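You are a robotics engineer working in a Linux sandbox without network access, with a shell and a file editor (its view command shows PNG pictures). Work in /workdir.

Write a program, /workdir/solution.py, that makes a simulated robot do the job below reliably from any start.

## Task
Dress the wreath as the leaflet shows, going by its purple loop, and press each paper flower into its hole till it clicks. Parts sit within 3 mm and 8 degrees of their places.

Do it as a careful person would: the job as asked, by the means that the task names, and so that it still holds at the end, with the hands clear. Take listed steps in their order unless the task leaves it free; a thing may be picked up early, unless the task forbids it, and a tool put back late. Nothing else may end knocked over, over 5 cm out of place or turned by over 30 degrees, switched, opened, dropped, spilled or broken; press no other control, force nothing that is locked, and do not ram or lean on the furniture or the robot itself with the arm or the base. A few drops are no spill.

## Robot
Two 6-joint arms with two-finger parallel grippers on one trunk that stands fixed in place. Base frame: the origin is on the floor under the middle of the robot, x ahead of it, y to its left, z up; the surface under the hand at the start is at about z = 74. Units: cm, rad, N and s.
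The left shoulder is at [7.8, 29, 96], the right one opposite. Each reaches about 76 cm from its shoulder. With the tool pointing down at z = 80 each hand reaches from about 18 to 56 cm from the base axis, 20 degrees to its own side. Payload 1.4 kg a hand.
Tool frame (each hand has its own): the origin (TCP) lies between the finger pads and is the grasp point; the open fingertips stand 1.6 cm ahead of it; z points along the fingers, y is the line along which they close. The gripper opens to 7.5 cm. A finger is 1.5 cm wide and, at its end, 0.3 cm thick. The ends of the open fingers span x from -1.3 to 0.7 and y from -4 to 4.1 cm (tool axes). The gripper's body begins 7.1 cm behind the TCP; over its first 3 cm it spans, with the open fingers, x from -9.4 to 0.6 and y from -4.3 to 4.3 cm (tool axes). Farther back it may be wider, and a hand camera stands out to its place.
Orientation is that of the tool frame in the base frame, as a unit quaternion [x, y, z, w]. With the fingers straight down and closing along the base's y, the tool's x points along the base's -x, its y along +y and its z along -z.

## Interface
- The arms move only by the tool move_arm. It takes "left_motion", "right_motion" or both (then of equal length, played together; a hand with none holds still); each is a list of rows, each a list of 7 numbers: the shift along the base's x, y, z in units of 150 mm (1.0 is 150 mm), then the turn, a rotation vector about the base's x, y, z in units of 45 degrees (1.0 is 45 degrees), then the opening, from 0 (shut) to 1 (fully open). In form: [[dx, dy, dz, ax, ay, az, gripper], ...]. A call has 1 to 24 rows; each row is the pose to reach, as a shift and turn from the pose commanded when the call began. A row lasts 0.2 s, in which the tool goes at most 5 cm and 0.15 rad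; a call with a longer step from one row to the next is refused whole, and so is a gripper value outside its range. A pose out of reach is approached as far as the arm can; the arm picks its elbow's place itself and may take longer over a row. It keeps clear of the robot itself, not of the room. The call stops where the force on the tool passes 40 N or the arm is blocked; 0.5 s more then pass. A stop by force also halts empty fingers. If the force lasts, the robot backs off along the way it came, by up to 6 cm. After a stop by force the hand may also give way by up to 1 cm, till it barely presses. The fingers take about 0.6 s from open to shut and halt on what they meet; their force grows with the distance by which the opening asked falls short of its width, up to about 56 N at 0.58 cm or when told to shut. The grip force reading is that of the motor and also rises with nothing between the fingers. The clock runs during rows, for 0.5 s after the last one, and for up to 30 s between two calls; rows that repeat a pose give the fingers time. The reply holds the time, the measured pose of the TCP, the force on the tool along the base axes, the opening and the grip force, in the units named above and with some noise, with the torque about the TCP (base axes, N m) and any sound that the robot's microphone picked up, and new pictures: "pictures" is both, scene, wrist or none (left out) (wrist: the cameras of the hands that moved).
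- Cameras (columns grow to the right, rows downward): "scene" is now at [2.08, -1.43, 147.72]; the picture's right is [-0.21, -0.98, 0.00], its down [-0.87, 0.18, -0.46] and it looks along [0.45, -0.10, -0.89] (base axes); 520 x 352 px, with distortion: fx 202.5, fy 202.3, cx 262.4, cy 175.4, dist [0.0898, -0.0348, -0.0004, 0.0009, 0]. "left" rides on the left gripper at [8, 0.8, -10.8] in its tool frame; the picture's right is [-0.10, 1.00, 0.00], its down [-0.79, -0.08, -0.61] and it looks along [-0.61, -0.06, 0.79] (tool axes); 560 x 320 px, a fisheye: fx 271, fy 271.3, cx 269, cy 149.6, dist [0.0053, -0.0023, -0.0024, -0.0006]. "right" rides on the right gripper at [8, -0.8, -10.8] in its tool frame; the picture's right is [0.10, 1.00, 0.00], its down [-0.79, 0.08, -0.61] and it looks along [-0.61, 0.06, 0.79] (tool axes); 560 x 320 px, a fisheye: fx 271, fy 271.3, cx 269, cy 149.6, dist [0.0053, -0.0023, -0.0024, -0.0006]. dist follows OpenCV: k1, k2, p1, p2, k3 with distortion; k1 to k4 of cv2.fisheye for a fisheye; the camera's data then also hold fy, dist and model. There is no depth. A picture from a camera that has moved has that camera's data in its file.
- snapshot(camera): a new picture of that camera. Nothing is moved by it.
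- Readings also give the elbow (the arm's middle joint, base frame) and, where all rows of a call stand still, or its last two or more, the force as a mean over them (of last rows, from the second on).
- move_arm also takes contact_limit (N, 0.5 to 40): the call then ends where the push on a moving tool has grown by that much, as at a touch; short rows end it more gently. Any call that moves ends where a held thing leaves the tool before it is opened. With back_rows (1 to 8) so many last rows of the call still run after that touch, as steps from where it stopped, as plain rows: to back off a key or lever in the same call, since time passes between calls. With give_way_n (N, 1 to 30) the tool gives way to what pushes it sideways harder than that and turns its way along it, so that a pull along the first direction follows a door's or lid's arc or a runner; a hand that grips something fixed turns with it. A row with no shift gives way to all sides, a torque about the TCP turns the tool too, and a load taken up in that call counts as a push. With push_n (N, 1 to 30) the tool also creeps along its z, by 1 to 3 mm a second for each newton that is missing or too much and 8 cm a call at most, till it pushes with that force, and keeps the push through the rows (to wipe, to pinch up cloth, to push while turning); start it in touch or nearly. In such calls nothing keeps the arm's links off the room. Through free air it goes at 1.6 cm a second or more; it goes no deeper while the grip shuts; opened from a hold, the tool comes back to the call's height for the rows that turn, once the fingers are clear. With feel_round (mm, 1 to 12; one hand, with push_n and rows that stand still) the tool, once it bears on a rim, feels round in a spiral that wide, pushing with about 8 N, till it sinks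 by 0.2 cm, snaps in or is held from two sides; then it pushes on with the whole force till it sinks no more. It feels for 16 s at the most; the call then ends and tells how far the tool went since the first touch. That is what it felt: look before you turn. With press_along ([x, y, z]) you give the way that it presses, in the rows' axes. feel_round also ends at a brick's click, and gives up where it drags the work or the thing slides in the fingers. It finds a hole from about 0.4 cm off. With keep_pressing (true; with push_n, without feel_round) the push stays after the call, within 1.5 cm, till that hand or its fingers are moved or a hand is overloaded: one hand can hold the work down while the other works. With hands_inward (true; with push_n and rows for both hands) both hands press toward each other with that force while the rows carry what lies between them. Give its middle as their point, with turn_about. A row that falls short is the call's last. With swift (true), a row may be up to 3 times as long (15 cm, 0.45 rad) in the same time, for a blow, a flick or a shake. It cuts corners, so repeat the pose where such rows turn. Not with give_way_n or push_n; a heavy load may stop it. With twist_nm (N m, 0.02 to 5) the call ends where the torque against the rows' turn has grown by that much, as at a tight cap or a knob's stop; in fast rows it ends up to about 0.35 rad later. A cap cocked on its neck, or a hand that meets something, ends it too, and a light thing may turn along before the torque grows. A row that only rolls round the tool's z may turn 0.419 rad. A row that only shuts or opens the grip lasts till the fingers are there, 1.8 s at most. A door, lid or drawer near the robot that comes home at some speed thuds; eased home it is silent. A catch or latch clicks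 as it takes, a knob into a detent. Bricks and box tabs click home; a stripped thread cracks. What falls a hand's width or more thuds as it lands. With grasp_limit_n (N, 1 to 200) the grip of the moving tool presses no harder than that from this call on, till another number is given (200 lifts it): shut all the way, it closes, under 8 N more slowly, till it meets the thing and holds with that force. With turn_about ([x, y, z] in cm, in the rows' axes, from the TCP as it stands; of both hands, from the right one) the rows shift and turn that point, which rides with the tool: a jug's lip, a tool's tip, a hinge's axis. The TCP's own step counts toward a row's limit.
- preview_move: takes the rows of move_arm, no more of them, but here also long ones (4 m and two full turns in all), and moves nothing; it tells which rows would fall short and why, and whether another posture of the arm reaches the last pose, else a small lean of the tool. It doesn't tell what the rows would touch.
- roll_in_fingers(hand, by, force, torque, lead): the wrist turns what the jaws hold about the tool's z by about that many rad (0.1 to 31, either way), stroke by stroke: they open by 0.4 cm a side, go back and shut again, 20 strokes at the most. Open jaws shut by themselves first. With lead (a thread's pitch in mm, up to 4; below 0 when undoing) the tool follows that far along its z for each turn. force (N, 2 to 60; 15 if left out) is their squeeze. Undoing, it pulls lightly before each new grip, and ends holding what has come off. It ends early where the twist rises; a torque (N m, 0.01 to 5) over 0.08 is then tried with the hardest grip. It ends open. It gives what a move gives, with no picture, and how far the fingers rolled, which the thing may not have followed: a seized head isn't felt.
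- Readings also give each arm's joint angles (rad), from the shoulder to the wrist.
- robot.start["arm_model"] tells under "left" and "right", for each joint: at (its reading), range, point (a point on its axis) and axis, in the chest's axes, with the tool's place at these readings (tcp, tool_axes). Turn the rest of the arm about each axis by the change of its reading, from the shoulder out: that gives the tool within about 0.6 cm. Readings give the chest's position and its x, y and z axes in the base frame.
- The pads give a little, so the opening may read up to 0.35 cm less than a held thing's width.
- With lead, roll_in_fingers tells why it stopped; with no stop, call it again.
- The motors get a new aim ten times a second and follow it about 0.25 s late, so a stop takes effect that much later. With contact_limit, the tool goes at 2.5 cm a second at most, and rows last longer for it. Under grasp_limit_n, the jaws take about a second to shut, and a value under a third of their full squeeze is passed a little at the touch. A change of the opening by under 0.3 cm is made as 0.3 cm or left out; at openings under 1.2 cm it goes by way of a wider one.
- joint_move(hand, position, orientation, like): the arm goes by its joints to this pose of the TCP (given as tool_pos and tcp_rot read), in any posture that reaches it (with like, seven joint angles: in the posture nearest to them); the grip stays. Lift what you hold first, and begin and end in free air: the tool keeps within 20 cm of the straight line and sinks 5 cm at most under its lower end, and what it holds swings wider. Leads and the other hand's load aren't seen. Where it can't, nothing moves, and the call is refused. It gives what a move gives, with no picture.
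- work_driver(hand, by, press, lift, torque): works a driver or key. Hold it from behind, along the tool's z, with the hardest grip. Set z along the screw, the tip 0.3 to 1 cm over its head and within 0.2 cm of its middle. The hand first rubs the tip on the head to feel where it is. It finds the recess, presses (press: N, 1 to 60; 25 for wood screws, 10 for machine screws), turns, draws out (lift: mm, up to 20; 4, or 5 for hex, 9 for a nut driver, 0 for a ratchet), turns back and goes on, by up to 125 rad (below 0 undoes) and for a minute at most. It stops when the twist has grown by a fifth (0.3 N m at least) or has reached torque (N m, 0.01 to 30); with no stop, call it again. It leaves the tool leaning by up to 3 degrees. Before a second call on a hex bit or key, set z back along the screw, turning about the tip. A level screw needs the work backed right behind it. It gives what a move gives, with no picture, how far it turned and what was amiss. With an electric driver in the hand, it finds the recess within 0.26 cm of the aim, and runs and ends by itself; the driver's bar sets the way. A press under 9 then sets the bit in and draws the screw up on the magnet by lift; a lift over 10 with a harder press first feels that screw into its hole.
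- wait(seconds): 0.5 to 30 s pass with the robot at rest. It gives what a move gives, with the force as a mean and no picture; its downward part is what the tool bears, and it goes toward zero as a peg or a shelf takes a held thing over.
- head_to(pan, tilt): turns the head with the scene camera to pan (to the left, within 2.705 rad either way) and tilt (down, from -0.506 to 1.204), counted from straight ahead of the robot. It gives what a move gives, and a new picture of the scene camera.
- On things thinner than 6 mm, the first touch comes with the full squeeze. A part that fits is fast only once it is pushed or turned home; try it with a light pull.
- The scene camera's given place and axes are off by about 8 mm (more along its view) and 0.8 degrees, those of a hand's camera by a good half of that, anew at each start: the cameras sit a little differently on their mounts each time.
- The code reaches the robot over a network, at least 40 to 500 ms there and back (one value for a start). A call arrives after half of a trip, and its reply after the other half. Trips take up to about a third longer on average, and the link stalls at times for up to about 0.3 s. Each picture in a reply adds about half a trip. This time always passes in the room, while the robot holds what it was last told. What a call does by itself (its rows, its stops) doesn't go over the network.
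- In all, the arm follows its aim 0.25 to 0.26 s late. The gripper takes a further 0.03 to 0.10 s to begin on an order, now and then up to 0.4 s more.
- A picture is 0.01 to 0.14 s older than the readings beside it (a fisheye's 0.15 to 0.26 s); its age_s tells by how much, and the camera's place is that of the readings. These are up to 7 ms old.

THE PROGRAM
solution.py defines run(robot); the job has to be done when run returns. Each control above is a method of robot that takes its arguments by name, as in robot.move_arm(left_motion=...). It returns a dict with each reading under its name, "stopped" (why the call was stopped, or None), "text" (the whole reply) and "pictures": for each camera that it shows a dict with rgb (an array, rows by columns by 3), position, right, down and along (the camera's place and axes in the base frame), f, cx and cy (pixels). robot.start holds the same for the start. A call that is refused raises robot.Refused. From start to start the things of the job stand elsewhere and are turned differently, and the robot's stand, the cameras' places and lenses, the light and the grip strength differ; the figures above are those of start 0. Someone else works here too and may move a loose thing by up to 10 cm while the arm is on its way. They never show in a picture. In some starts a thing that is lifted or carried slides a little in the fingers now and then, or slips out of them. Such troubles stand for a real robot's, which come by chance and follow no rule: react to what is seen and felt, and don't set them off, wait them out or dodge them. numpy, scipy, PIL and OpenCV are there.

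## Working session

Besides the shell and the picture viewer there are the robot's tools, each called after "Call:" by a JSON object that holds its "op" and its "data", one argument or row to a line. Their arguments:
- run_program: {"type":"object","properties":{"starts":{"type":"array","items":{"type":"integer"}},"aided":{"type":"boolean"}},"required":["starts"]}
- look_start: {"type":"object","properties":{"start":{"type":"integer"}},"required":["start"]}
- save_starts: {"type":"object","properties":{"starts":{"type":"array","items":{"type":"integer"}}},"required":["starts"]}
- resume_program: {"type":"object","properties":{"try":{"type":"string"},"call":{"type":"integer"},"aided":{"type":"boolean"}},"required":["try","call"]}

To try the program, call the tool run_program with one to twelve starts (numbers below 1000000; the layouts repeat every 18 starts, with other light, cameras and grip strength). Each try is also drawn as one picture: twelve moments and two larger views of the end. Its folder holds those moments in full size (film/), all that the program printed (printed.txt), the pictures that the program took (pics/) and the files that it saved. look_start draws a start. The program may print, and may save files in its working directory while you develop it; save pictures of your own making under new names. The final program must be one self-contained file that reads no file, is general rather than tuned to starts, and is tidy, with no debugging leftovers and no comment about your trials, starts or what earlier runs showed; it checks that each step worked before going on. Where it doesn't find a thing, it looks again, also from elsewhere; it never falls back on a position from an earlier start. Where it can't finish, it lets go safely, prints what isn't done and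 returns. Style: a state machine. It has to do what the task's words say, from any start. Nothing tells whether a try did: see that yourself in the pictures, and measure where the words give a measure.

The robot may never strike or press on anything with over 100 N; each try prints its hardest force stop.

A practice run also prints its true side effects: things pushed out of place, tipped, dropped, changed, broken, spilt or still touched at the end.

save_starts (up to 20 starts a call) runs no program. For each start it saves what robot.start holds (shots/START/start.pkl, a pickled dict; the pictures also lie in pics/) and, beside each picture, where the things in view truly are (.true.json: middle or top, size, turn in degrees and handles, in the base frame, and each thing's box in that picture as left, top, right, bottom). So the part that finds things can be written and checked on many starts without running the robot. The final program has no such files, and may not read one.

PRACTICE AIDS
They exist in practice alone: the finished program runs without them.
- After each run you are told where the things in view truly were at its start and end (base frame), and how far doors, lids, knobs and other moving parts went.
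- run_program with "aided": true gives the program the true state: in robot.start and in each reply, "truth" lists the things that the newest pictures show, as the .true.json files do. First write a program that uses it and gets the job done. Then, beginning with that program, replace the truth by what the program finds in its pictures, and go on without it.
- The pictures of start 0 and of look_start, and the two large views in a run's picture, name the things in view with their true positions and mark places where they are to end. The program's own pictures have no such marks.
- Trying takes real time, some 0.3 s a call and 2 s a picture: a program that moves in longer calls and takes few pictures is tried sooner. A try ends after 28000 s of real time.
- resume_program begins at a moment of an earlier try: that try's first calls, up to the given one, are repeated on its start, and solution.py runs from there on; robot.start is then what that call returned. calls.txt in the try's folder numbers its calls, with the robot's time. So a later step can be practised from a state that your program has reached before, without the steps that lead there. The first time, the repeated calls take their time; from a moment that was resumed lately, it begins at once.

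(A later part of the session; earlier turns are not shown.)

```bash
cd /workdir; wc -l src/*.py; cat src/p1_geometry.py src/p2_camera.py src/p3_arm.py
```

```text
  204 src/p1_geometry.py
  125 src/p2_camera.py
  190 src/p3_arm.py
   91 src/p4_wreath.py
  144 src/p5_flowers.py
  176 src/p6_survey.py
  230 src/p7_world.py
  261 src/p8_plan.py
  462 src/p9_job.py
 1883 total
import copy
import functools
import itertools
import re
from collections import namedtuple
from dataclasses import dataclass

import numpy as np
import cv2
from scipy.optimize import least_squares
from scipy.spatial.transform import Rotation

SIDES = ("left", "right")
UP = np.array([0.0, 0.0, 1.0])
RANDOM = np.random.default_rng(0)

# Sizes of the work, in cm.
TABLE_Z = 74.0
PLATE_BOTTOM, PLATE_TOP = 79.4, 87.3
RING_TOP = TABLE_Z + 1.9
RING_RADIUS = 10.8
HOLES = 15
EYELET_WIDTH = 1.3
PEG = 1.4
BOARD_TOP = TABLE_Z + 2.2
BOARD_HALF = np.array([13.5, 6.0])
BOARD_PITCH = 7.5

# Profiles are rows of height over the peg's tip and radius.
PEG_PROFILE = np.array([[0, 0.12], [0.15, 0.21], [0.35, 0.27], [1.0, 0.27]])
COLLAR_PROFILE = np.array([[1.47, 0.59], [1.75, 0.6]])
CALYX_PROFILE = np.array([[PEG, 0.45], [2.4, 0.93]])

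# A kind of flower: its bloom as seen, the height and width of the bloom's widest ring, its whole height,
# and the tilts at which it comes to rest when it falls onto its peg and when it falls away from it.
Kind = namedtuple("Kind", "bloom waist width height lying sideways")
ROSE = Kind(np.array([[2.24, 0.94], [3.33, 1.72], [3.92, 1.75], [4.53, 0.72]]), 3.6, 3.8, 4.7, 1.1, 1.76)
KINDS = {"red": ROSE, "white": ROSE,
         "pink": Kind(np.array([[2.53, 1.32], [3.03, 2.08], [3.88, 2.28], [4.9, 0.95]]), 3.5, 4.7, 5.0, 0.98, np.pi),
         "blue": Kind(np.array([[2.48, 1.49], [3.46, 2.17], [4.3, 2.04], [5.1, 1.03]]), 3.6, 4.5, 5.2, 0.98, np.pi),
         "yellow": Kind(np.array([[2.32, 1.57], [2.5, 1.72], [3.35, 1.46], [4.15, 0.76]]), 2.7, 3.8, 4.4, 0.91, 1.99)}

# Colours as their shares of red and blue, once the table's wood has been brought to WOOD.
WOOD = np.array([153.0, 125.0, 86.0])
TINTS = {"pink": (0.45, 0.33), "blue": (0.22, 0.45), "yellow": (0.50, 0.08), "red": (0.63, 0.20),
         "white": (0.335, 0.325), "purple": (0.33, 0.44), "green": (0.31, 0.21),
         "wood": (0.425, 0.235), "shade": (0.49, 0.18)}

# In the tool frame: the tips of the fully open fingers, and where the shut ones press.
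FINGERTIPS = np.array([[0.3, -3.9, 1.65], [0.3, 3.9, 1.65]])
PRESSING_POINT = np.array([0.6, 0, 1.6])


# ---------------------------------------------------------------- geometry

def rot(axis, angle):
    """Rotation matrices about a coordinate axis (0, 1 or 2)."""
    angle = np.asarray(angle, float)
    i, j = (axis + 1) % 3, (axis + 2) % 3
    R = np.zeros(angle.shape + (3, 3))
    R[..., axis, axis] = 1
    R[..., i, i] = R[..., j, j] = np.cos(angle)
    R[..., j, i] = np.sin(angle)
    R[..., i, j] = -np.sin(angle)
    return R


def turn(vector):
    return Rotation.from_rotvec(vector).as_matrix()


def apply(R, v):
    return (R @ np.asarray(v, float)[..., None])[..., 0]


def norm(v):
    return np.linalg.norm(v, axis=-1)


def unit(v):
    return v / np.maximum(norm(v), 1e-9)[..., None]


def wrap(angle):
    return (angle + np.pi) % (2 * np.pi) - np.pi


def bearing(v):
    return np.arctan2(v[..., 1], v[..., 0])


def grid(*axes):
    return [a.ravel() for a in np.meshgrid(*axes, indexing="ij")]


def lifted(xy, z):
    return np.concatenate([xy, np.broadcast_to(np.asarray(z, float)[..., None], xy.shape[:-1] + (1,))], -1)


def placed(pose, xy):
    """Points of a flat thing, for poses given as x, y and yaw."""
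    return pose[..., None, :2] + xy @ rot(2, -pose[..., 2])[..., :2, :2]


def circle(radii, count):
    radius, angle = grid(radii, np.arange(count) * 2 * np.pi / count)
    return np.c_[radius * np.cos(angle), radius * np.sin(angle)]


def search(cost, low, high, count=1500):
    """The cheapest parameters between two bounds, and their cost. The cost takes a row for each candidate."""
    low, high = np.array(low, float), np.array(high, float)
    x = RANDOM.uniform(low, high, (count, len(low)))
    for spread, kept in ((0.08, 30), (0.04, 15), (0.015, 8), (0.005, 4), (0.002, 2)):
        best = x[np.argsort(cost(x))[:kept]]
        x = np.repeat(best, 40, 0)
        x = np.vstack([best, np.clip(x + spread * (high - low) * RANDOM.normal(size=x.shape), low, high)])
    costs = cost(x)
    return x[costs.argmin()], costs.min()


def stance(heading, lean):
    """Tool axes with a level closing line. The fingers lean toward the heading; the camera trails."""
    return rot(2, heading) @ rot(1, np.pi - np.asarray(lean))


def hand_parts(opening):
    """Corners of the two fingers and of the palm, in the tool frame."""
    finger = np.array([[0.8, 0, 1.7], [0.8, 0.3, 1.7], [-0.5, 0, 1.7], [-0.5, 0.3, 1.7], [0.8, 1.7, -4], [0.8, 1.9, -7],
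                       [0.8, 0, -7], [-7, 0, -5.5], [-7, 1.7, -5.5]]) + [0, opening / 2, 0]
    return [finger, finger * [1, -1, 1], np.stack(grid([-9.4, 0.8], [-5.5, 0, 5.5], [-11, -6.1]), -1)]


class Chain:
    """Closed-form kinematics of one arm, for arrays of poses.

    The six angles are: heading, shoulder, elbow and wrist pitch, wrist swing, roll."""

    USED = [0, 1, 3, 4, 5, 6]

    def __init__(self, start, side):
        model = start["arm_model"][side]
        chest, axes = np.array(start["chest position"]), np.array(start["chest axes"]).T
        point = np.array(model["point"])[self.USED] @ axes.T + chest
        axis = np.array(model["axis"])[self.USED] @ axes.T
        R = Rotation.from_matrix(axes @ np.array(model["tool_axes"]).T).as_matrix()
        wrist = point[5] + axis[5] * ((point[4] - point[5]) @ axis[5])
        self.base = np.r_[point[0, :2], point[1, 2]]
        self.offset = norm(point[1] - self.base)
        self.tool = R.T @ (axes @ np.array(model["tcp"]) + chest - wrist)
        heading = bearing(wrist - self.base)
        plane = rot(2, heading)
        links = np.diff(np.vstack([point[1:4], wrist]), axis=0) @ plane
        self.lengths = np.hypot(links[:, 0], links[:, 2])
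        upper, fore, _ = np.arctan2(links[:, 0], links[:, 2])
        pitch, swing, roll = self._wrist_angles(plane.T @ R)
        at = np.array([heading, upper, fore - upper, pitch - fore, swing, roll])
        own_axes = np.array([UP] + [plane[:, 1]] * 3 + [(plane @ rot(1, pitch))[:, 0], R[:, 2]])
        self.sign = np.sign((own_axes * axis).sum(1))
        self.zero = at - self.sign * np.array(model["at"])[self.USED]
        self.limits = np.sort(np.array(model["range"])[self.USED] * self.sign[:, None] + self.zero[:, None])
        self.limits[2, 0] = 0.15  # a straight elbow is singular

    @staticmethod
    def _wrist_angles(M):
        return (np.arctan2(M[..., 0, 2], M[..., 2, 2]) % (2 * np.pi),
                -np.arcsin(np.clip(M[..., 1, 2], -1, 1)), np.arctan2(M[..., 1, 0], M[..., 1, 1]))

    def angles(self, readings):
        return np.array(readings)[self.USED] * self.sign + self.zero

    def joints(self, a):
        """Places of the elbow, the wrist's pitch joint and the wrist's centre."""
        pitch = np.cumsum(a[..., 1:4], -1)
        r = self.offset + np.cumsum(self.lengths * np.sin(pitch), -1)
        z = np.cumsum(self.lengths * np.cos(pitch), -1)
        return self.base + np.stack([r * np.cos(a[..., :1]), r * np.sin(a[..., :1]), z], -1)

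    def forward(self, a):
        R = rot(2, a[..., 0]) @ rot(1, a[..., 1:4].sum(-1)) @ rot(0, a[..., 4]) @ rot(2, a[..., 5])
        return self.joints(a)[..., 2, :] + R @ self.tool, R

    def inverse(self, p, R):
        w = p - R @ self.tool - self.base
        heading = bearing(w)
        pitch, swing, roll = self._wrist_angles(rot(2, -heading) @ R)
        l1, l2, l3 = self.lengths
        r = norm(w[..., :2]) - self.offset - l3 * np.sin(pitch)
        z = w[..., 2] - l3 * np.cos(pitch)
        elbow = np.arccos(np.clip((r * r + z * z - l1 * l1 - l2 * l2) / (2 * l1 * l2), -1, 1))
        upper = np.arctan2(r, z) - np.arctan2(l2 * np.sin(elbow), l1 + l2 * np.cos(elbow))
        return np.stack([heading, upper, elbow, pitch - upper - elbow, swing, roll], -1)

    def room(self, a):
        """Angle left to the nearest joint limit; negative out of reach."""
        return np.minimum(a - self.limits[:, 0], self.limits[:, 1] - a).min(-1)

    def load(self, a):
        """Rough gravity torques (N m) on the joints."""
        s = np.sin(np.cumsum(a[..., 1:4], -1))
        wrist = 1.1 * s[..., 2] + 0.5 * s[..., 2] * np.cos(a[..., 4])
        elbow = wrist + 4.8 * s[..., 1]
        none = np.zeros_like(wrist)
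        return np.stack([none, elbow + 8.1 * s[..., 0], elbow, wrist, none, none], -1)


# ---------------------------------------------------------------- pictures

def balance(rgb):
    """Scale the channels so that the table's wood has one colour in every picture."""
    sample = rgb[::3, ::3].reshape(-1, 3) + 0.5
    red, blue = sample[:, 0] / sample[:, 1], sample[:, 2] / sample[:, 1]
    wood = (red > 1.08) & (red < 1.6) & (blue > 0.48) & (blue < 0.8) & (sample[:, 1] > 40)
    if wood.sum() < 200:
        return rgb.astype(np.float32)
    seen = np.array([np.median(red[wood]), 1, np.median(blue[wood])]) * np.median(sample[wood, 1])
    return (rgb * WOOD / seen).astype(np.float32)


def tints(rgb):
    """How much each pixel belongs to each named colour."""
    rgb = cv2.GaussianBlur(rgb, (0, 0), 0.6)
    total = rgb.sum(-1) + 15
    chroma = (rgb[..., ::2] + 5) / total[..., None]
    off = chroma[..., None, :] - np.array(list(TINTS.values()), np.float32)
    far = (off * off).sum(-1) + off.sum(-1) ** 2
    share = np.exp((far.min(-1, keepdims=True) - far) / 0.004)
    shares = dict(zip(TINTS, np.moveaxis(share / share.sum(-1, keepdims=True), -1, 0)))
    dark = np.clip((290 - total) / 80, 0, 1)
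    straw = np.clip((0.21 - chroma[..., 1]) / 0.025, 0, 1) * np.clip((0.46 - chroma[..., 0]) / 0.02, 0, 1) * (1 - dark)
    wood = shares["wood"] + shares.pop("shade")
    shares.update(white=shares["white"] * np.clip((total - 130) / 120, 0, 1), calyx=shares["green"] * dark,
                  yellow=shares["yellow"] + straw * wood, wood=(1 - straw) * wood)
    return shares


def sample(image, pixels):
    flat = pixels.reshape(-1, pixels.shape[-2], 2).astype(np.float32)
    return cv2.remap(image, flat, None, cv2.INTER_LINEAR).reshape(pixels.shape[:-1] + image.shape[2:])


class View:
    """A picture with its lens and the best known pose of its camera."""

    def __init__(self, picture, arm=None):
        self.rgb = balance(picture["rgb"])
        self.focal = np.array([picture["f"], picture["fy"]])
        self.centre = np.array([picture["cx"], picture["cy"]])
        self.dist = np.array(picture["dist"])
        self.fisheye = picture["model"] == "fisheye"
        self.position = np.array(picture["position"], float)
        self.axes = np.array([picture["right"], picture["down"], picture["along"]], float).T
        self.arm = arm
        if arm:
            self.angles, self.heading, self.opening = arm.angles, arm.heading.copy(), arm.opening
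            self.place()

    def place(self):
        self.position, self.axes = self.arm.camera(self.angles, self.heading)

    def tints(self):
        return tints(self.rgb)

    def clear(self):
        """1 where the picture shows the room, 0 where the camera's own hand may be."""
        mask = np.ones(self.rgb.shape[:2], np.float32)
        if self.arm:
            place, axes = self.arm.camera_mount()
            for part in hand_parts(self.opening):
                hull = cv2.convexHull(self.pixels((part - place) @ axes).astype(np.int32))
                cv2.fillConvexPoly(mask, hull, 0)
        return cv2.erode(mask, np.ones((7, 7)))

    def _distort(self, xy):
        r2, k = (xy * xy).sum(-1, keepdims=True), self.dist
        if self.fisheye:
            return xy * (1 + r2 * (k[0] + r2 * (k[1] + r2 * (k[2] + r2 * k[3]))))
        return xy * (1 + r2 * (k[0] + r2 * k[1])) + 2 * xy * (xy @ k[[3, 2]])[..., None] + r2 * k[[3, 2]]

    def pixels(self, v):
        """Pixels of points given in the camera's axes."""
        if self.fisheye:
            r = np.maximum(norm(v[..., :2]), 1e-9)
            xy = v[..., :2] * (np.minimum(np.arctan2(r, v[..., 2]), 1.6) / r)[..., None]
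        else:
            xy = np.clip(v[..., :2] / np.maximum(v[..., 2:], 1e-3), -1.5, 1.5)
        return self._distort(xy) * self.focal + self.centre

    def project(self, points):
        return self.pixels((points - self.position) @ self.axes)

    def rays(self, pixels):
        """Unit rays through pixels, in the base frame."""
        seen = (np.asarray(pixels, float) - self.centre) / self.focal
        xy = seen.copy()
        for _ in range(8):
            xy += seen - self._distort(xy)
        r = norm(xy)[..., None]
        v = np.concatenate([xy * np.sinc(r / np.pi), np.cos(r)] if self.fisheye else [xy, np.ones_like(r)], -1)
        return unit(v) @ self.axes.T

    def on_level(self, pixels, z):
        d = self.rays(pixels)
        return self.position + d * (z - self.position[2]) / np.minimum(d[..., 2:], -0.02)

    def inside(self, pixels, margin=0):
        size = np.array(self.rgb.shape[1::-1])
        return ((pixels >= margin) & (pixels < size - 1 - margin)).all(-1)


def find_eyelets(view):
    """Pixels of the round brass islands in the wreath's green."""
    zoom = 3
    r, g, b = cv2.split(cv2.resize(cv2.GaussianBlur(view.rgb, (0, 0), 0.5), None, fx=zoom, fy=zoom, interpolation=cv2.INTER_CUBIC))
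    green = (g - r > 0.05 * (g + r + 10)) & (g > 1.15 * b)
    count, labels, stats, centres = cv2.connectedComponentsWithStats((~green).astype(np.uint8), connectivity=4)
    found = []
    for i in range(1, count):
        x, y, w, h, area = stats[i]
        if not 60 < area < 9000 or min(w, h) < 5 or min(x, y) == 0 or x + w == r.shape[1] or y + h == r.shape[0]:
            continue
        spread = np.sqrt(np.linalg.eigvalsh(np.cov(np.nonzero(labels[y:y + h, x:x + w] == i))))
        pixel = (centres[i] - 1) / zoom
        width = 4 * spread[1] / zoom / view.focal[0] * norm(view.on_level(pixel, RING_TOP) - view.position)
        if area > 0.95 * 4 * np.pi * spread.prod() and 0.75 < width / EYELET_WIDTH < 1.35:
            found.append(pixel)
    return np.array(found).reshape(-1, 2)


# ---------------------------------------------------------------- arms

class Arm:
    """One arm: calibrated kinematics, and motions that allow for the joints' friction."""

    SAG = np.radians([0, 0.04, 0.25, 0.4, 0, 0])  # per N m
    PLAY = np.radians([0.12, 0.03, 0, 0, 0.1, 0.09])
    # Spread of what calibration finds: joint zeros, camera shift, camera turn, elbow sag, shift of the whole arm.
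    SPREAD = np.r_[0.01, 0.007, 0.012, 0.05, 0.04, 0.04, [0.5] * 3, [0.01] * 3, 0.0012, [2.0] * 3]
    STIFFNESS = np.array([80, 80, 80, 10, 10, 10.0])  # N m per rad
    FULL_OPENING = 7.5

    def __init__(self, link, side):
        self.link, self.side = link, side
        self.chain = Chain(link.state, side)
        self.sense = 1 if side == "left" else -1
        self.errors = np.zeros(len(self.SPREAD))
        self.heading = np.zeros(6)  # the way in which each joint last moved
        self.landing = np.array([0, 0, 0, 0.017, 0.013, 0])  # how far short of their command the wrist joints stop
        self.failures = []  # angles at which something went wrong
        self.angles = self.command = self.chain.angles(self.reading("joint angles"))
        self.grip = min(1.0, self.opening / self.FULL_OPENING)
        p, R = self.chain.forward(self.angles)
        view = View(link.state["pictures"][side])
        self.mount = R.T @ (view.position - p), Rotation.from_matrix(R.T @ view.axes).as_matrix()

    def reading(self, name):
        return self.link.state[f"{self.side}_{name}"]

    @property
    def opening(self):
        return self.reading("opening")

    def update(self):
        angles = self.chain.angles(self.reading("joint angles"))
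        self.heading += np.clip((angles - self.angles) / 0.003, -2, 2) * (np.abs(angles - self.angles) > 0.0015)
        self.heading, self.angles = np.clip(self.heading, -1, 1), angles

    # True poses from read angles, and back.

    def _deviation(self, a, heading, errors):
        sag = self.SAG + np.array([0, 0, errors[12], 0, 0, 0])
        return errors[:6] + sag * (self.chain.load(a) - [0, 8, 5, 0, 0, 0]) - self.PLAY * heading

    def pose(self, a=None, heading=0.0, errors=None):
        if a is None:
            a, heading = self.angles, self.heading
        errors = self.errors if errors is None else errors
        p, R = self.chain.forward(a + self._deviation(a, heading, errors))
        return p + errors[13:], R

    def solve(self, p, R):
        a = self.chain.inverse(p - self.errors[13:], R)
        return a - self._deviation(a, 0.0, self.errors)

    def camera_mount(self, errors=None):
        errors = self.errors if errors is None else errors
        return self.mount[0] + errors[6:9], turn(errors[9:12]) @ self.mount[1]

    def camera(self, a, heading=0.0, errors=None):
        p, R = self.pose(a, heading, errors)
        place, axes = self.camera_mount(errors)
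        return p + R @ place, R @ axes

    # Motions.

    def _lead(self, a, way):
        """How far the command has to be ahead of joints that move this way."""
        load = self.chain.load(a)[1]
        friction = np.array([0.006, 0.005 + 0.0022 * abs(load), 0.017, 0.015, 0.014, 0.012])
        return friction * way - [0, 0.0007 * load - 0.003, 0.004, 0, 0, 0]

    def send(self, commands, rest=0, **options):
        """Play commanded joint angles as rows. False where the robot cut the motion short."""
        rows = [self.command]
        for a in commands:
            a = np.clip(a, self.chain.limits[:, 0] + 0.01, self.chain.limits[:, 1] - 0.01)
            p, R = self.chain.forward(np.linspace(rows[-1], a, 9))
            size = max(norm(np.diff(p, axis=0)).max() / 4.6,
                       Rotation.from_matrix(R[1:] @ R[:-1].transpose(0, 2, 1)).magnitude().max() / 0.14)
            rows.extend(np.linspace(rows[-1], a, max(1, int(np.ceil(8 * size))) + 1)[1:])
        rows = np.array(rows[1:] + rows[-1:] * rest)
        for part in np.array_split(rows, -(-len(rows) // 24)):
            p0, R0 = self.chain.forward(self.command)
            p, R = self.chain.forward(part)
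            motion = np.c_[(p - p0) / 15, Rotation.from_matrix(R @ R0.T).as_rotvec() / (np.pi / 4),
                           np.full(len(p), self.grip)]
            reply = self.link.call("move_arm", **{f"{self.side}_motion": motion.tolist()}, **options)
            self.command = part[-1]
            if reply["stopped"] or "out of reach" in reply["text"]:
                self.resume()
                return False
        return True

    def resume(self):
        """Give the robot an absolute pose, so that the commanded one is known again."""
        p, R = self.chain.forward(self.angles)
        self.command = self.angles
        self.link.call("joint_move", hand=self.side, position=p.tolist(),
                       orientation=Rotation.from_matrix(R).as_quat().tolist(), like=self.reading("joint angles"))

    def follow(self, path, rest=0, **options):
        """Lead the joints through these angles, one row each."""
        path = np.vstack([self.angles, path])
        way, commands = np.zeros(6), []
        for i in range(1, len(path)):
            ahead = path[min(i + 2, len(path) - 1)] - path[max(0, min(i - 1, len(path) - 4))]
            way = np.where(np.abs(ahead) > 0.001, np.sign(ahead), way)
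            if i == 1:
                commands.append(path[0] + self._lead(path[0], way))
            commands.append(path[i] + self._lead(path[i], way))
        return self.send(commands, rest, **options)

    def go(self, a, via=(), rest=0):
        """Through joint space, at full speed but for the last bit."""
        last = a - (via[-1] if len(via) else self.angles)
        return self.follow([*via, a - last * min(0.3, 0.03 / max(np.abs(last).max(), 1e-6)), a], rest)

    def line(self, p, R=None, step=1.0, rest=0, **options):
        """Move the tool along a straight line, by this much a row."""
        p0, R0 = self.pose(self.angles)
        R = R0 if R is None else R
        swing = Rotation.from_matrix(R @ R0.T).as_rotvec()
        t = np.linspace(0, 1, 2 + int(max(norm(p - p0), 20 * norm(swing)) / step))[1:, None]
        path = self.solve(p0 + t * (p - p0), turn(t * swing) @ R0)
        return self.chain.room(path).min() > -0.05 and self.follow(path, rest, **options)

    def jacobian(self, point, a=None):
        """How a point of the tool moves with each joint, in cm per rad."""
        a = self.angles if a is None else a
        p, R = self.pose(a[..., None, :] + 1e-4 * np.eye(7, 6))
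        moved = p + R @ point
        return np.swapaxes(moved[..., :6, :] - moved[..., 6:, :], -1, -2) / 1e-4

    def land(self, change, tolerance, tries=7):
        """Turn the two wrist joints exactly. They stick, so each try backs off and comes in anew."""
        goal = self.angles + change - self.PLAY * (self.heading - 1)
        bias = self.landing
        for _ in range(tries):
            off = np.abs(goal - self.angles) > tolerance
            off[[0, 1, 2, 5]] = False
            if not off.any():
                break
            rest = self.angles + self._lead(self.angles, 0)
            aim = np.where(off, goal + bias, rest)
            self.send([aim - 0.05 * off, aim - 0.05 * off, aim - 0.02 * off, aim - 0.008 * off, aim], rest=1)
            bias += 0.4 * off * np.clip(goal - self.angles, -0.008, 0.008)
        return goal - self.angles

    def dip(self, angle, rest=0):
        """Turn the shoulder alone."""
        way = np.sign(angle) * np.eye(6)[1]
        return self.send(self.angles + self._lead(self.angles, way) + np.outer(np.linspace(0, abs(angle), 5), way), rest)

    def pressing(self, a, point, force):
        """The command at which a point of the tool, which cannot move, pushes down with this force."""
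        return a - force * self.jacobian(point, a)[..., 2, :] / 100 / self.STIFFNESS

    def press(self, point, forces, rest=0):
        return self.send([self.pressing(self.angles, point, force) for force in forces], rest)

    def set_grip(self, opening, rest=3, **options):
        self.grip = float(np.clip(opening / self.FULL_OPENING, 0, 1))
        return self.send([self.command], rest, **options)

    def look(self):
        return View(self.link.call("snapshot", camera=self.side)["pictures"][self.side], self)


class Link:
    """The robot's controls, with its latest readings and what it has heard."""

    def __init__(self, robot):
        self.robot, self.state = robot, robot.start
        self.clicks = 0
        self.arms = {side: Arm(self, side) for side in SIDES}

    def call(self, control, **arguments):
        try:
            reply = getattr(self.robot, control)(**arguments)
        except self.robot.Refused as refusal:
            return {"stopped": f"refused: {refusal}"}
        if "clock" in reply:
            self.state = reply
            self.clicks += bool(re.search(r"heard:.*(snap|click)", reply["text"]))
            for arm in self.arms.values():
                arm.update()
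        return reply
```

```bash
cd /workdir; cat src/p9_job.py
```

```text
# ---------------------------------------------------------------- the job

class Job:
    """A state machine. Each state is a method that returns the next one, or None at the end."""

    HEAD_POSES = ((0, 1.05), (0, 0.8), (0.3, 0.95), (-0.3, 0.95))
    PARKED = np.array([1.25, -0.1, 1.5, 1.5, 0, 0])
    GRIP_FORCE = 20
    MOST_TRIES = 12
    MOST_SWEEPS = 8

    def __init__(self, robot):
        self.link, self.world = Link(robot), World()
        self.arms = list(self.link.arms.values())
        self.scene_shift = np.zeros(3)
        self.sweeps = self.setbacks = 0
        self.flower = self.hold = None
        self.glimpses = []
        self.order = self.outlook = self.grasp = self.hole = self.heading = self.mouth = self.clicks = None

    # Steps that the states share.

    def travel(self, arm, goal, rest=2):
        arm.go(goal, plan_route(self.world, arm, goal, self.hold if arm is self.arm else None), rest)
        arm.resume()
        return np.abs(arm.angles - goal).max() < 0.1

    def park(self, arm):
        goal = self.PARKED * [arm.sense, 1, 1, 1, 1, 1]
        for _ in range(3):
            if np.abs(arm.angles - goal).max() < 0.1 or self.travel(arm, goal, rest=0):
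                return
            self.rise(arm, 6)

    def rise(self, arm, by):
        """Straight up, or else up and toward the middle of the arm's range."""
        p, _ = arm.pose()
        out = (p - arm.chain.base) * [1, 1, 0]
        aside = unit(out) * np.sign(40 - norm(out))
        return any(arm.line(p + by * (UP + share * aside), step=1.5, rest=2) for share in (0, 0.5))

    def scene(self):
        view = View(self.link.call("snapshot", camera="scene")["pictures"]["scene"])
        view.position += self.scene_shift
        return view

    def look_at(self, target, distance, other_ray=None):
        self.arm.grip = 1.0
        self.travel(self.arm, plan_view(self.world, self.arm, target, distance, other_ray))
        return self.arm.look()

    def update_ring(self, view):
        ring = find_ring(view, self.world.ring)
        if ring is not None:
            if abs(wrap(ring[2] - self.world.ring[2])) < 0.12:
                ring[2] = self.world.ring[2]  # the hands' cameras know it better
            self.world.ring = ring

    def calibrate(self, arm):
        """Find the arm's errors from looks at the ring. Gives the ring's pose, or None."""
        views = []
        for angles in plan_calibration(self.world, arm):
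            self.travel(arm, angles, rest=4)
            views.append(arm.look())
        self.park(arm)
        sights = [(view, *found) for view in views if (found := number_eyelets(view, self.world.ring[2]))]
        if len(sights) < 5:
            return None
        ring, misfit = fit_arm(arm, sights, find_fingertips(views))
        return ring if misfit < 1.8 else None

    def holds(self):
        """Whether the fingers have a bloom between them."""
        return self.arm.opening > self.hold.kind.width - 1.5

    def over(self, point):
        """The tool's pose that holds the flower upright with its tip at a point."""
        R = holding(self.hold, self.heading)
        return point - R @ self.hold.tip, R

    def let_go(self):
        self.hold = None
        self.arm.set_grip(self.arm.opening + 1.1, rest=2)
        self.rise(self.arm, 7)
        return self.survey

    # The states.

    def prepare(self):
        """Find the wreath, read the leaflet and calibrate the arms."""
        world = self.world
        for arm in self.arms:
            arm.resume()
            self.park(arm)
        for pan, tilt in self.HEAD_POSES:
            view = View(self.link.call("head_to", pan=pan, tilt=tilt)["pictures"]["scene"])
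            world.ring = find_ring(view)
            world.pattern = None if world.ring is None else read_leaflet(view, world.ring)
            if world.pattern:
                break
        else:
            print("Could not find the wreath and read the leaflet.")
            return None
        self.link.call("head_to", pan=self.HEAD_POSES[0][0], tilt=self.HEAD_POSES[0][1])
        world.note_furnishings(self.scene())
        shifts = []
        for arm in self.arms:
            for _ in range(3):
                ring = self.calibrate(arm)
                self.update_ring(self.scene())
                if ring is not None:
                    shifts.append(ring[:2] - world.ring[:2])
                    world.ring[2] = ring[2]
                    break
            else:
                print(f"Could not calibrate the {arm.side} arm.")
                return None
        shifts = [shift for shift in shifts if norm(shift) < 3.5]
        self.scene_shift[:2] = np.mean(shifts, 0) if shifts else 0
        view = self.scene()
        self.update_ring(view)
        world.note_furnishings(view)
        self.order = plan_order(world, self.arms)
        return self.survey

    def survey(self):
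        """With the arms out of the way, see where everything is and choose the next flower."""
        world = self.world
        self.hold, self.glimpses = None, []
        for arm in self.arms:
            self.park(arm)
        view = self.scene()
        self.update_ring(view)
        world.boards = find_boards(view, world.table > 0, world.boards)
        world.note_blooms(view)
        free = [k for k in self.order if k not in world.seated]
        choices = [(k, flower, arm) for k in free for flower in world.flowers for arm in self.arms
                   if flower.colour == world.pattern[k] and flower.tries < self.MOST_TRIES]
        if world.missing() and self.sweeps < (1 if choices and choices[0][0] == free[0] else 3 if choices else self.MOST_SWEEPS):
            return self.sweep
        if not choices:
            return None

        def delay(choice):
            k, flower, arm = choice
            to_flower, to_hole = norm((np.array([flower.waist, world.holes[k]]) - arm.chain.base)[:, :2])
            return (50 * free.index(k) + 2 * flower.tries ** 2 - 15 * (flower is self.flower)
                    + max(to_flower, 45) + 0.1 * to_flower + 0.5 * max(to_hole, 40))

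        self.hole, self.flower, self.arm = min(choices, key=delay)
        return self.inspect if self.flower.axis is None else self.plan

    def sweep(self):
        """Look for the flowers that the head cannot see, beginning at the table's front edge."""
        world = self.world
        self.sweeps += 1
        for x, y in ((20, 8), (20, 34), (world.ring[0], 0), (world.ring[0], 30), (world.ring[0] + 16, 25)):
            for self.arm in self.arms:
                if world.missing():
                    world.note_blooms(self.look_at(np.array([x, world.ring[1] + self.arm.sense * y, RING_TOP]), 25))
                    self.park(self.arm)
        return self.survey

    def inspect(self):
        """Find the flower's pose from two close looks."""
        world, flower = self.world, self.flower
        flower.tries += 0.25
        self.glimpses = []
        for _ in range(2):
            view = self.look_at(flower.waist, 17, self.glimpses[0].ray if self.glimpses else None)
            if not self.glimpses:
                world.note_blooms(view)
                world.note_boards(view)
            self.glimpses.append(Glimpse(view, flower.colour, flower.waist, doubt=0.2))
            if not self.glimpses[-1].good:
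                break
        if self.locate():
            return self.plan
        world.decoys.append(flower.waist)
        world.flowers = [other for other in world.flowers if other is not flower]
        return self.survey

    def locate(self):
        """Fit the flower to the glimpses, true to the last one. False if they show no such flower."""
        flower = self.flower
        if not all(glimpse.good for glimpse in self.glimpses):
            return False
        waist, axis, slip, likeness = fit_flower(self.glimpses, flower.waist, functools.partial(self.world.oddness, flower.kind))
        if (likeness < 0.7 or norm(slip) > 1.2 or not TABLE_Z < waist[2] < TABLE_Z + 9
                or any(norm(self.world.in_hole(k).waist - waist) < 2.5 for k in self.world.seated)):
            return False
        flower.waist, flower.axis = waist + slip, axis
        self.world.settle(flower, self.glimpses[-1].ray)
        return True

    def plan(self):
        """Choose the arm and the grasp."""
        world, flower = self.world, self.flower
        self.outlook = {arm: insertion_costs(world, arm, self.hole) for arm in self.arms}
        grasps = {arm: plan_grasp(world, arm, flower, self.outlook) for arm in self.arms}
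        arm = min(grasps, key=lambda arm: grasps[arm].cost - 2.5 * (arm is self.arm and bool(self.glimpses)))
        self.grasp = grasps[arm]
        if self.grasp.cost > HOPELESS + 4 * flower.tries:
            flower.tries += 1
            self.flower = None
            return self.survey
        if arm is self.arm and self.glimpses:
            return self.take
        self.park(self.arm)
        self.arm = arm
        return self.inspect if flower.tries < self.MOST_TRIES else self.survey

    def take(self):
        """Look once more from just above the flower, grip it and lift it."""
        world, arm, flower, grasp = self.world, self.arm, self.flower, self.grasp
        arm.grip = min(1.0, grasp.opening / arm.FULL_OPENING)
        arrived = self.travel(arm, arm.solve(grasp.p + grasp.way, grasp.R))
        view, before = arm.look(), flower.waist
        self.glimpses.append(Glimpse(view, flower.colour, before))
        if arrived and self.locate() and norm(flower.waist - before) < 2:
            world.note_boards(view)
            self.grasp = grasp = plan_grasp(world, arm, flower, self.outlook, near=grasp)
            arm.grip = min(1.0, grasp.opening / arm.FULL_OPENING)
            if self.descend() and self.grip():
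                world.flowers.remove(flower)
                self.setbacks = 0
                self.withdraw()
                return self.carry
        arm.failures.append(arm.solve(grasp.p, grasp.R))
        self.hold = flower.axis = None
        flower.tries += 1
        self.withdraw()
        return self.survey

    def descend(self):
        """Bring the open fingers round the flower. Where a look shows them off it, come in anew."""
        arm, flower, grasp = self.arm, self.flower, self.grasp
        aim, wanted = grasp.p, (flower.waist - grasp.p) @ grasp.R
        weights = [1, 2, 1] if flower.axis[2] > 0.95 else 1
        for tolerance in (0.4, 0.5, 0.75):
            if not (arm.line(aim + grasp.way, grasp.R) and arm.line(aim, grasp.R, step=0.7, rest=2)):
                return False
            p, R = arm.pose()
            self.glimpses[3:] = [Glimpse(arm.look(), flower.colour, flower.waist)]
            if p[2] > aim[2] + 0.9 or not self.locate():
                return False
            miss = flower.waist - R @ wanted - p
            if norm(miss @ R * weights) < tolerance:
                return True
            aim = aim + 0.9 * miss
            if norm(aim - grasp.p) > 2:
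                return False
        return False

    def grip(self):
        """Shut the fingers, gently at first. Draw a flower out of its hole, and see that its board stays behind."""
        arm, flower = self.arm, self.flower
        p, R = arm.pose()
        self.hold = Flower(flower.colour, (flower.waist - p) @ R * [1, 0, 1], flower.axis @ R, flower.tries)
        arm.set_grip(0, rest=0, grasp_limit_n=4)
        arm.set_grip(0, rest=2, grasp_limit_n=self.GRIP_FORCE)
        gripped = self.holds()
        if gripped and self.world.planted(flower):
            p, R = arm.pose()
            arm.line(p + 3 * UP, step=0.4, rest=2)
            if self.world.level(flower.waist) == BOARD_TOP and not shows_hole(arm.look(), flower.waist):
                arm.line(p + 0.3 * UP, R, step=0.4, rest=2)
                gripped = False
        if not gripped:
            arm.set_grip(self.grasp.opening)
        return gripped

    def withdraw(self):
        """Leave a flower's place the way the hand came, if it is down there."""
        p, way = self.arm.pose()[0], self.grasp.way
        share = 1 - (p - self.grasp.p)[2] / way[2]
        if share > 0.3 and not self.arm.line(p + share * way + UP, step=1.5, rest=2):
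            self.rise(self.arm, 7)

    def carry(self):
        """See how the flower sits in the fingers, and decide where it goes."""
        if not self.holds():
            return self.let_go()
        self.hold = see_hold(self.arm.look(), self.hold)
        cost, self.heading = plan_insertion(self.world, self.arm, self.hold, self.hole)
        if cost < detour_cost(self.outlook, self.hold.kind, slant_of(self.hold.axis)) + 1.5 and self.setbacks < 3:
            return self.approach
        return self.lay_down

    def approach(self):
        """Bring the flower over its hole, and check that neither it nor the wreath has moved."""
        arm, before = self.arm, self.hold
        goal = arm.solve(*self.over(self.world.holes[self.hole] + HOVER * UP))
        if not self.travel(arm, goal):
            arm.failures.append(goal)
            self.setbacks += 1
            return self.carry
        view = arm.look()
        if not self.holds():
            return self.let_go()
        self.hold = see_hold(view, before)
        if self.world.stray_leaves(self.scene()) > 0.05:
            return self.find_wreath
        if self.hold.axis @ before.axis < np.cos(0.15) or norm(self.hold.waist - before.waist) > 1:
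            self.setbacks += 0.5
            return self.carry
        return self.thread

    def find_wreath(self):
        """The wreath has been moved: stand aside, and let the head find it."""
        arm, world = self.arm, self.world
        self.setbacks += 1
        aside = lifted(world.ring[:2] + [-4, 34 * arm.sense], TABLE_Z + 13)
        self.travel(arm, arm.solve(aside, stance(bearing(aside - arm.chain.base), 0.3)), rest=0)
        self.update_ring(self.scene())
        return self.carry

    def thread(self):
        """Set the peg into its hole. Where it meets the ring beside the hole, that tells the ring's true level."""
        world, arm, planned = self.world, self.arm, self.hold
        self.clicks, self.mouth, doubts = self.link.clicks, world.holes[self.hole], 0
        level = first_level = None
        for _ in range(7):
            swing = arm.jacobian(self.hold.tip)[:, 1]
            if doubts > 2 or not arm.line(*self.over(self.mouth + 1.1 * swing / swing[2]), step=1.3, rest=2):
                break
            view, before = arm.look(), self.hold
            if not self.holds():
                return self.let_go()
            seen = see_peg(view, before)
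            self.hold = seen or see_bloom(view, before)
            expected = view.on_level(view.project(self.mouth), RING_TOP)
            hole, clarity = locate_eyelet(view, expected, self.tip(), arm.pose()[1] @ self.hold.axis, 1.8)
            if clarity < 0.44 or self.hold.axis @ planned.axis < np.cos(0.3) or norm(hole - world.holes[self.hole]) > 2.5:
                break
            if level is None:
                world.note_hole(self.hole, hole)
                level = first_level = ring_level(view) - 0.1
            self.mouth = view.on_level(view.project(hole), level)
            if seen is None or seen.axis @ before.axis < np.cos(0.08):
                doubts += 1
                continue
            self.stroke(self.mouth - 0.1 * UP)
            ahead, aside, hidden = see_contact(arm.look(), seen, self.mouth)
            ray = unit(self.mouth - view.position)
            farther = (ahead + (self.mouth - self.tip())[:2] @ unit(ray[:2])) / norm(ray[:2])
            for depth in (0.6, 1.2):
                if not hidden and -1.1 < ahead < 0.35 and abs(aside) < 0.35:
                    self.sink(depth)
                    ahead, aside, hidden = see_contact(arm.look(), seen, self.mouth)
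            if hidden or (self.tip()[2] < first_level - 0.62 and -1.2 < ahead < 0 and abs(aside) < 0.4):
                self.sink(self.tip()[2] + PEG - level)
                return self.press
            self.dip_to(level + 1.0)
            level -= np.clip(farther, -0.6, 0.6) * ray[2]
        arm.failures.append(arm.solve(*self.over(self.mouth - PEG * UP)))
        return self.reconsider()

    def reconsider(self):
        self.setbacks += 1
        self.hold.tries += 0.25
        self.rise(self.arm, HOVER)
        return self.carry

    def tip(self):
        p, R = self.arm.pose()
        return p + R @ self.hold.tip

    def dip_to(self, z, beyond=0.0, rest=0):
        self.arm.dip((z - self.tip()[2]) / self.arm.jacobian(self.hold.tip)[2, 1] + beyond, rest)

    def sink(self, by):
        self.arm.line(self.arm.pose()[0] - by * UP, step=0.4, rest=2)

    def stroke(self, aim):
        """Aim with the wrist, then come down by the shoulder alone, so that the other joints keep their aim."""
        arm = self.arm
        for _ in range(2):
            change = np.linalg.solve(arm.jacobian(self.hold.tip)[:, [1, 3, 4]], aim - self.tip())
            arm.land(np.r_[0, 0, 0, change[1:], 0], 0.0025)
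        self.dip_to(aim[2], beyond=0.02, rest=3)

    def threaded(self):
        """Whether the held flower stands upright with its peg well inside the hole."""
        self.hold = see_bloom(self.arm.look(), self.hold)
        off = self.tip() - self.mouth
        return self.holds() and norm(off[:2]) < 0.8 and off[2] < -0.3 and (self.arm.pose()[1] @ self.hold.axis)[2] > np.cos(0.25)

    def clicked(self):
        return self.link.clicks > self.clicks

    def press_with(self, point, forces):
        """Press with a point of the tool, harder each time, till the flower clicks."""
        for force in forces:
            if not self.clicked():
                self.arm.press(point, [0.6 * force, 0.85 * force] + [force] * 4 + [0.5 * force, 6])
        self.arm.press(point, [0], rest=1)
        if self.clicked():
            self.world.seated.add(self.hole)
        return self.clicked()

    def press(self):
        """Press the flower home in the grip."""
        if not self.clicked() and not self.threaded():
            return self.reconsider()
        if self.press_with(self.hold.tip, PRESS_FORCES[:2]):
            return self.let_go()
        return self.push_home if self.threaded() else self.reconsider()

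    def push_home(self):
        """Let the threaded flower stand by itself, and press on its top with the fingertips."""
        world, arm, hold = self.world, self.arm, self.hold
        top, (p, R) = self.tip() + hold.kind.height * UP, arm.pose()
        self.hold = None
        arm.set_grip(arm.opening + 1.1, rest=3)
        if arm.line(lifted(p[:2], top[2] + 3.5), R, rest=1):
            arm.set_grip(0.8)
            above = top + 1.5 * UP - R @ PRESSING_POINT
            if arm.line(above, R, step=0.4, rest=1) and arm.line(above - 2 * UP, R, step=0.3, rest=1):
                self.press_with(PRESSING_POINT, PRESS_FORCES)
        if self.hole not in world.seated:
            self.flower = world.in_hole(self.hole)
            self.flower.tries = hold.tries + 1
            world.flowers.append(self.flower)
        self.rise(arm, 6)
        return self.survey

    def lay_down(self):
        """Lay the flower where an arm can take it in a better grip."""
        world, arm, hold = self.world, self.arm, self.hold
        for _ in range(3):
            _, p, R = plan_lay_down(world, arm, hold, self.outlook)
            if self.travel(arm, arm.solve(p + 6.5 * UP, R), rest=1) and (not self.holds() or arm.line(p, R, step=0.8, rest=2)):
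                break
            arm.failures.append(arm.solve(p, R))
        if self.holds():
            self.flower = Flower(hold.colour, p + R @ hold.waist, R @ hold.axis, hold.tries + 0.25)
            world.settle(self.flower, -UP)
            world.flowers.append(self.flower)
        return self.let_go()

    def finish(self):
        """Leave the hands empty and clear, and say what is not done."""
        if self.hold:
            self.lay_down()
        for arm in self.arms:
            self.park(arm)
        left = [k + 1 for k in range(HOLES) if k not in self.world.seated]
        print(f"Not done: holes {left}, counted clockwise from the loop." if left else "Every flower has clicked into its hole.")


def run(robot):
    job = Job(robot)
    state = job.prepare
    for _ in range(600):
        state = state()
        if state is None:
            break
    job.finish()
```

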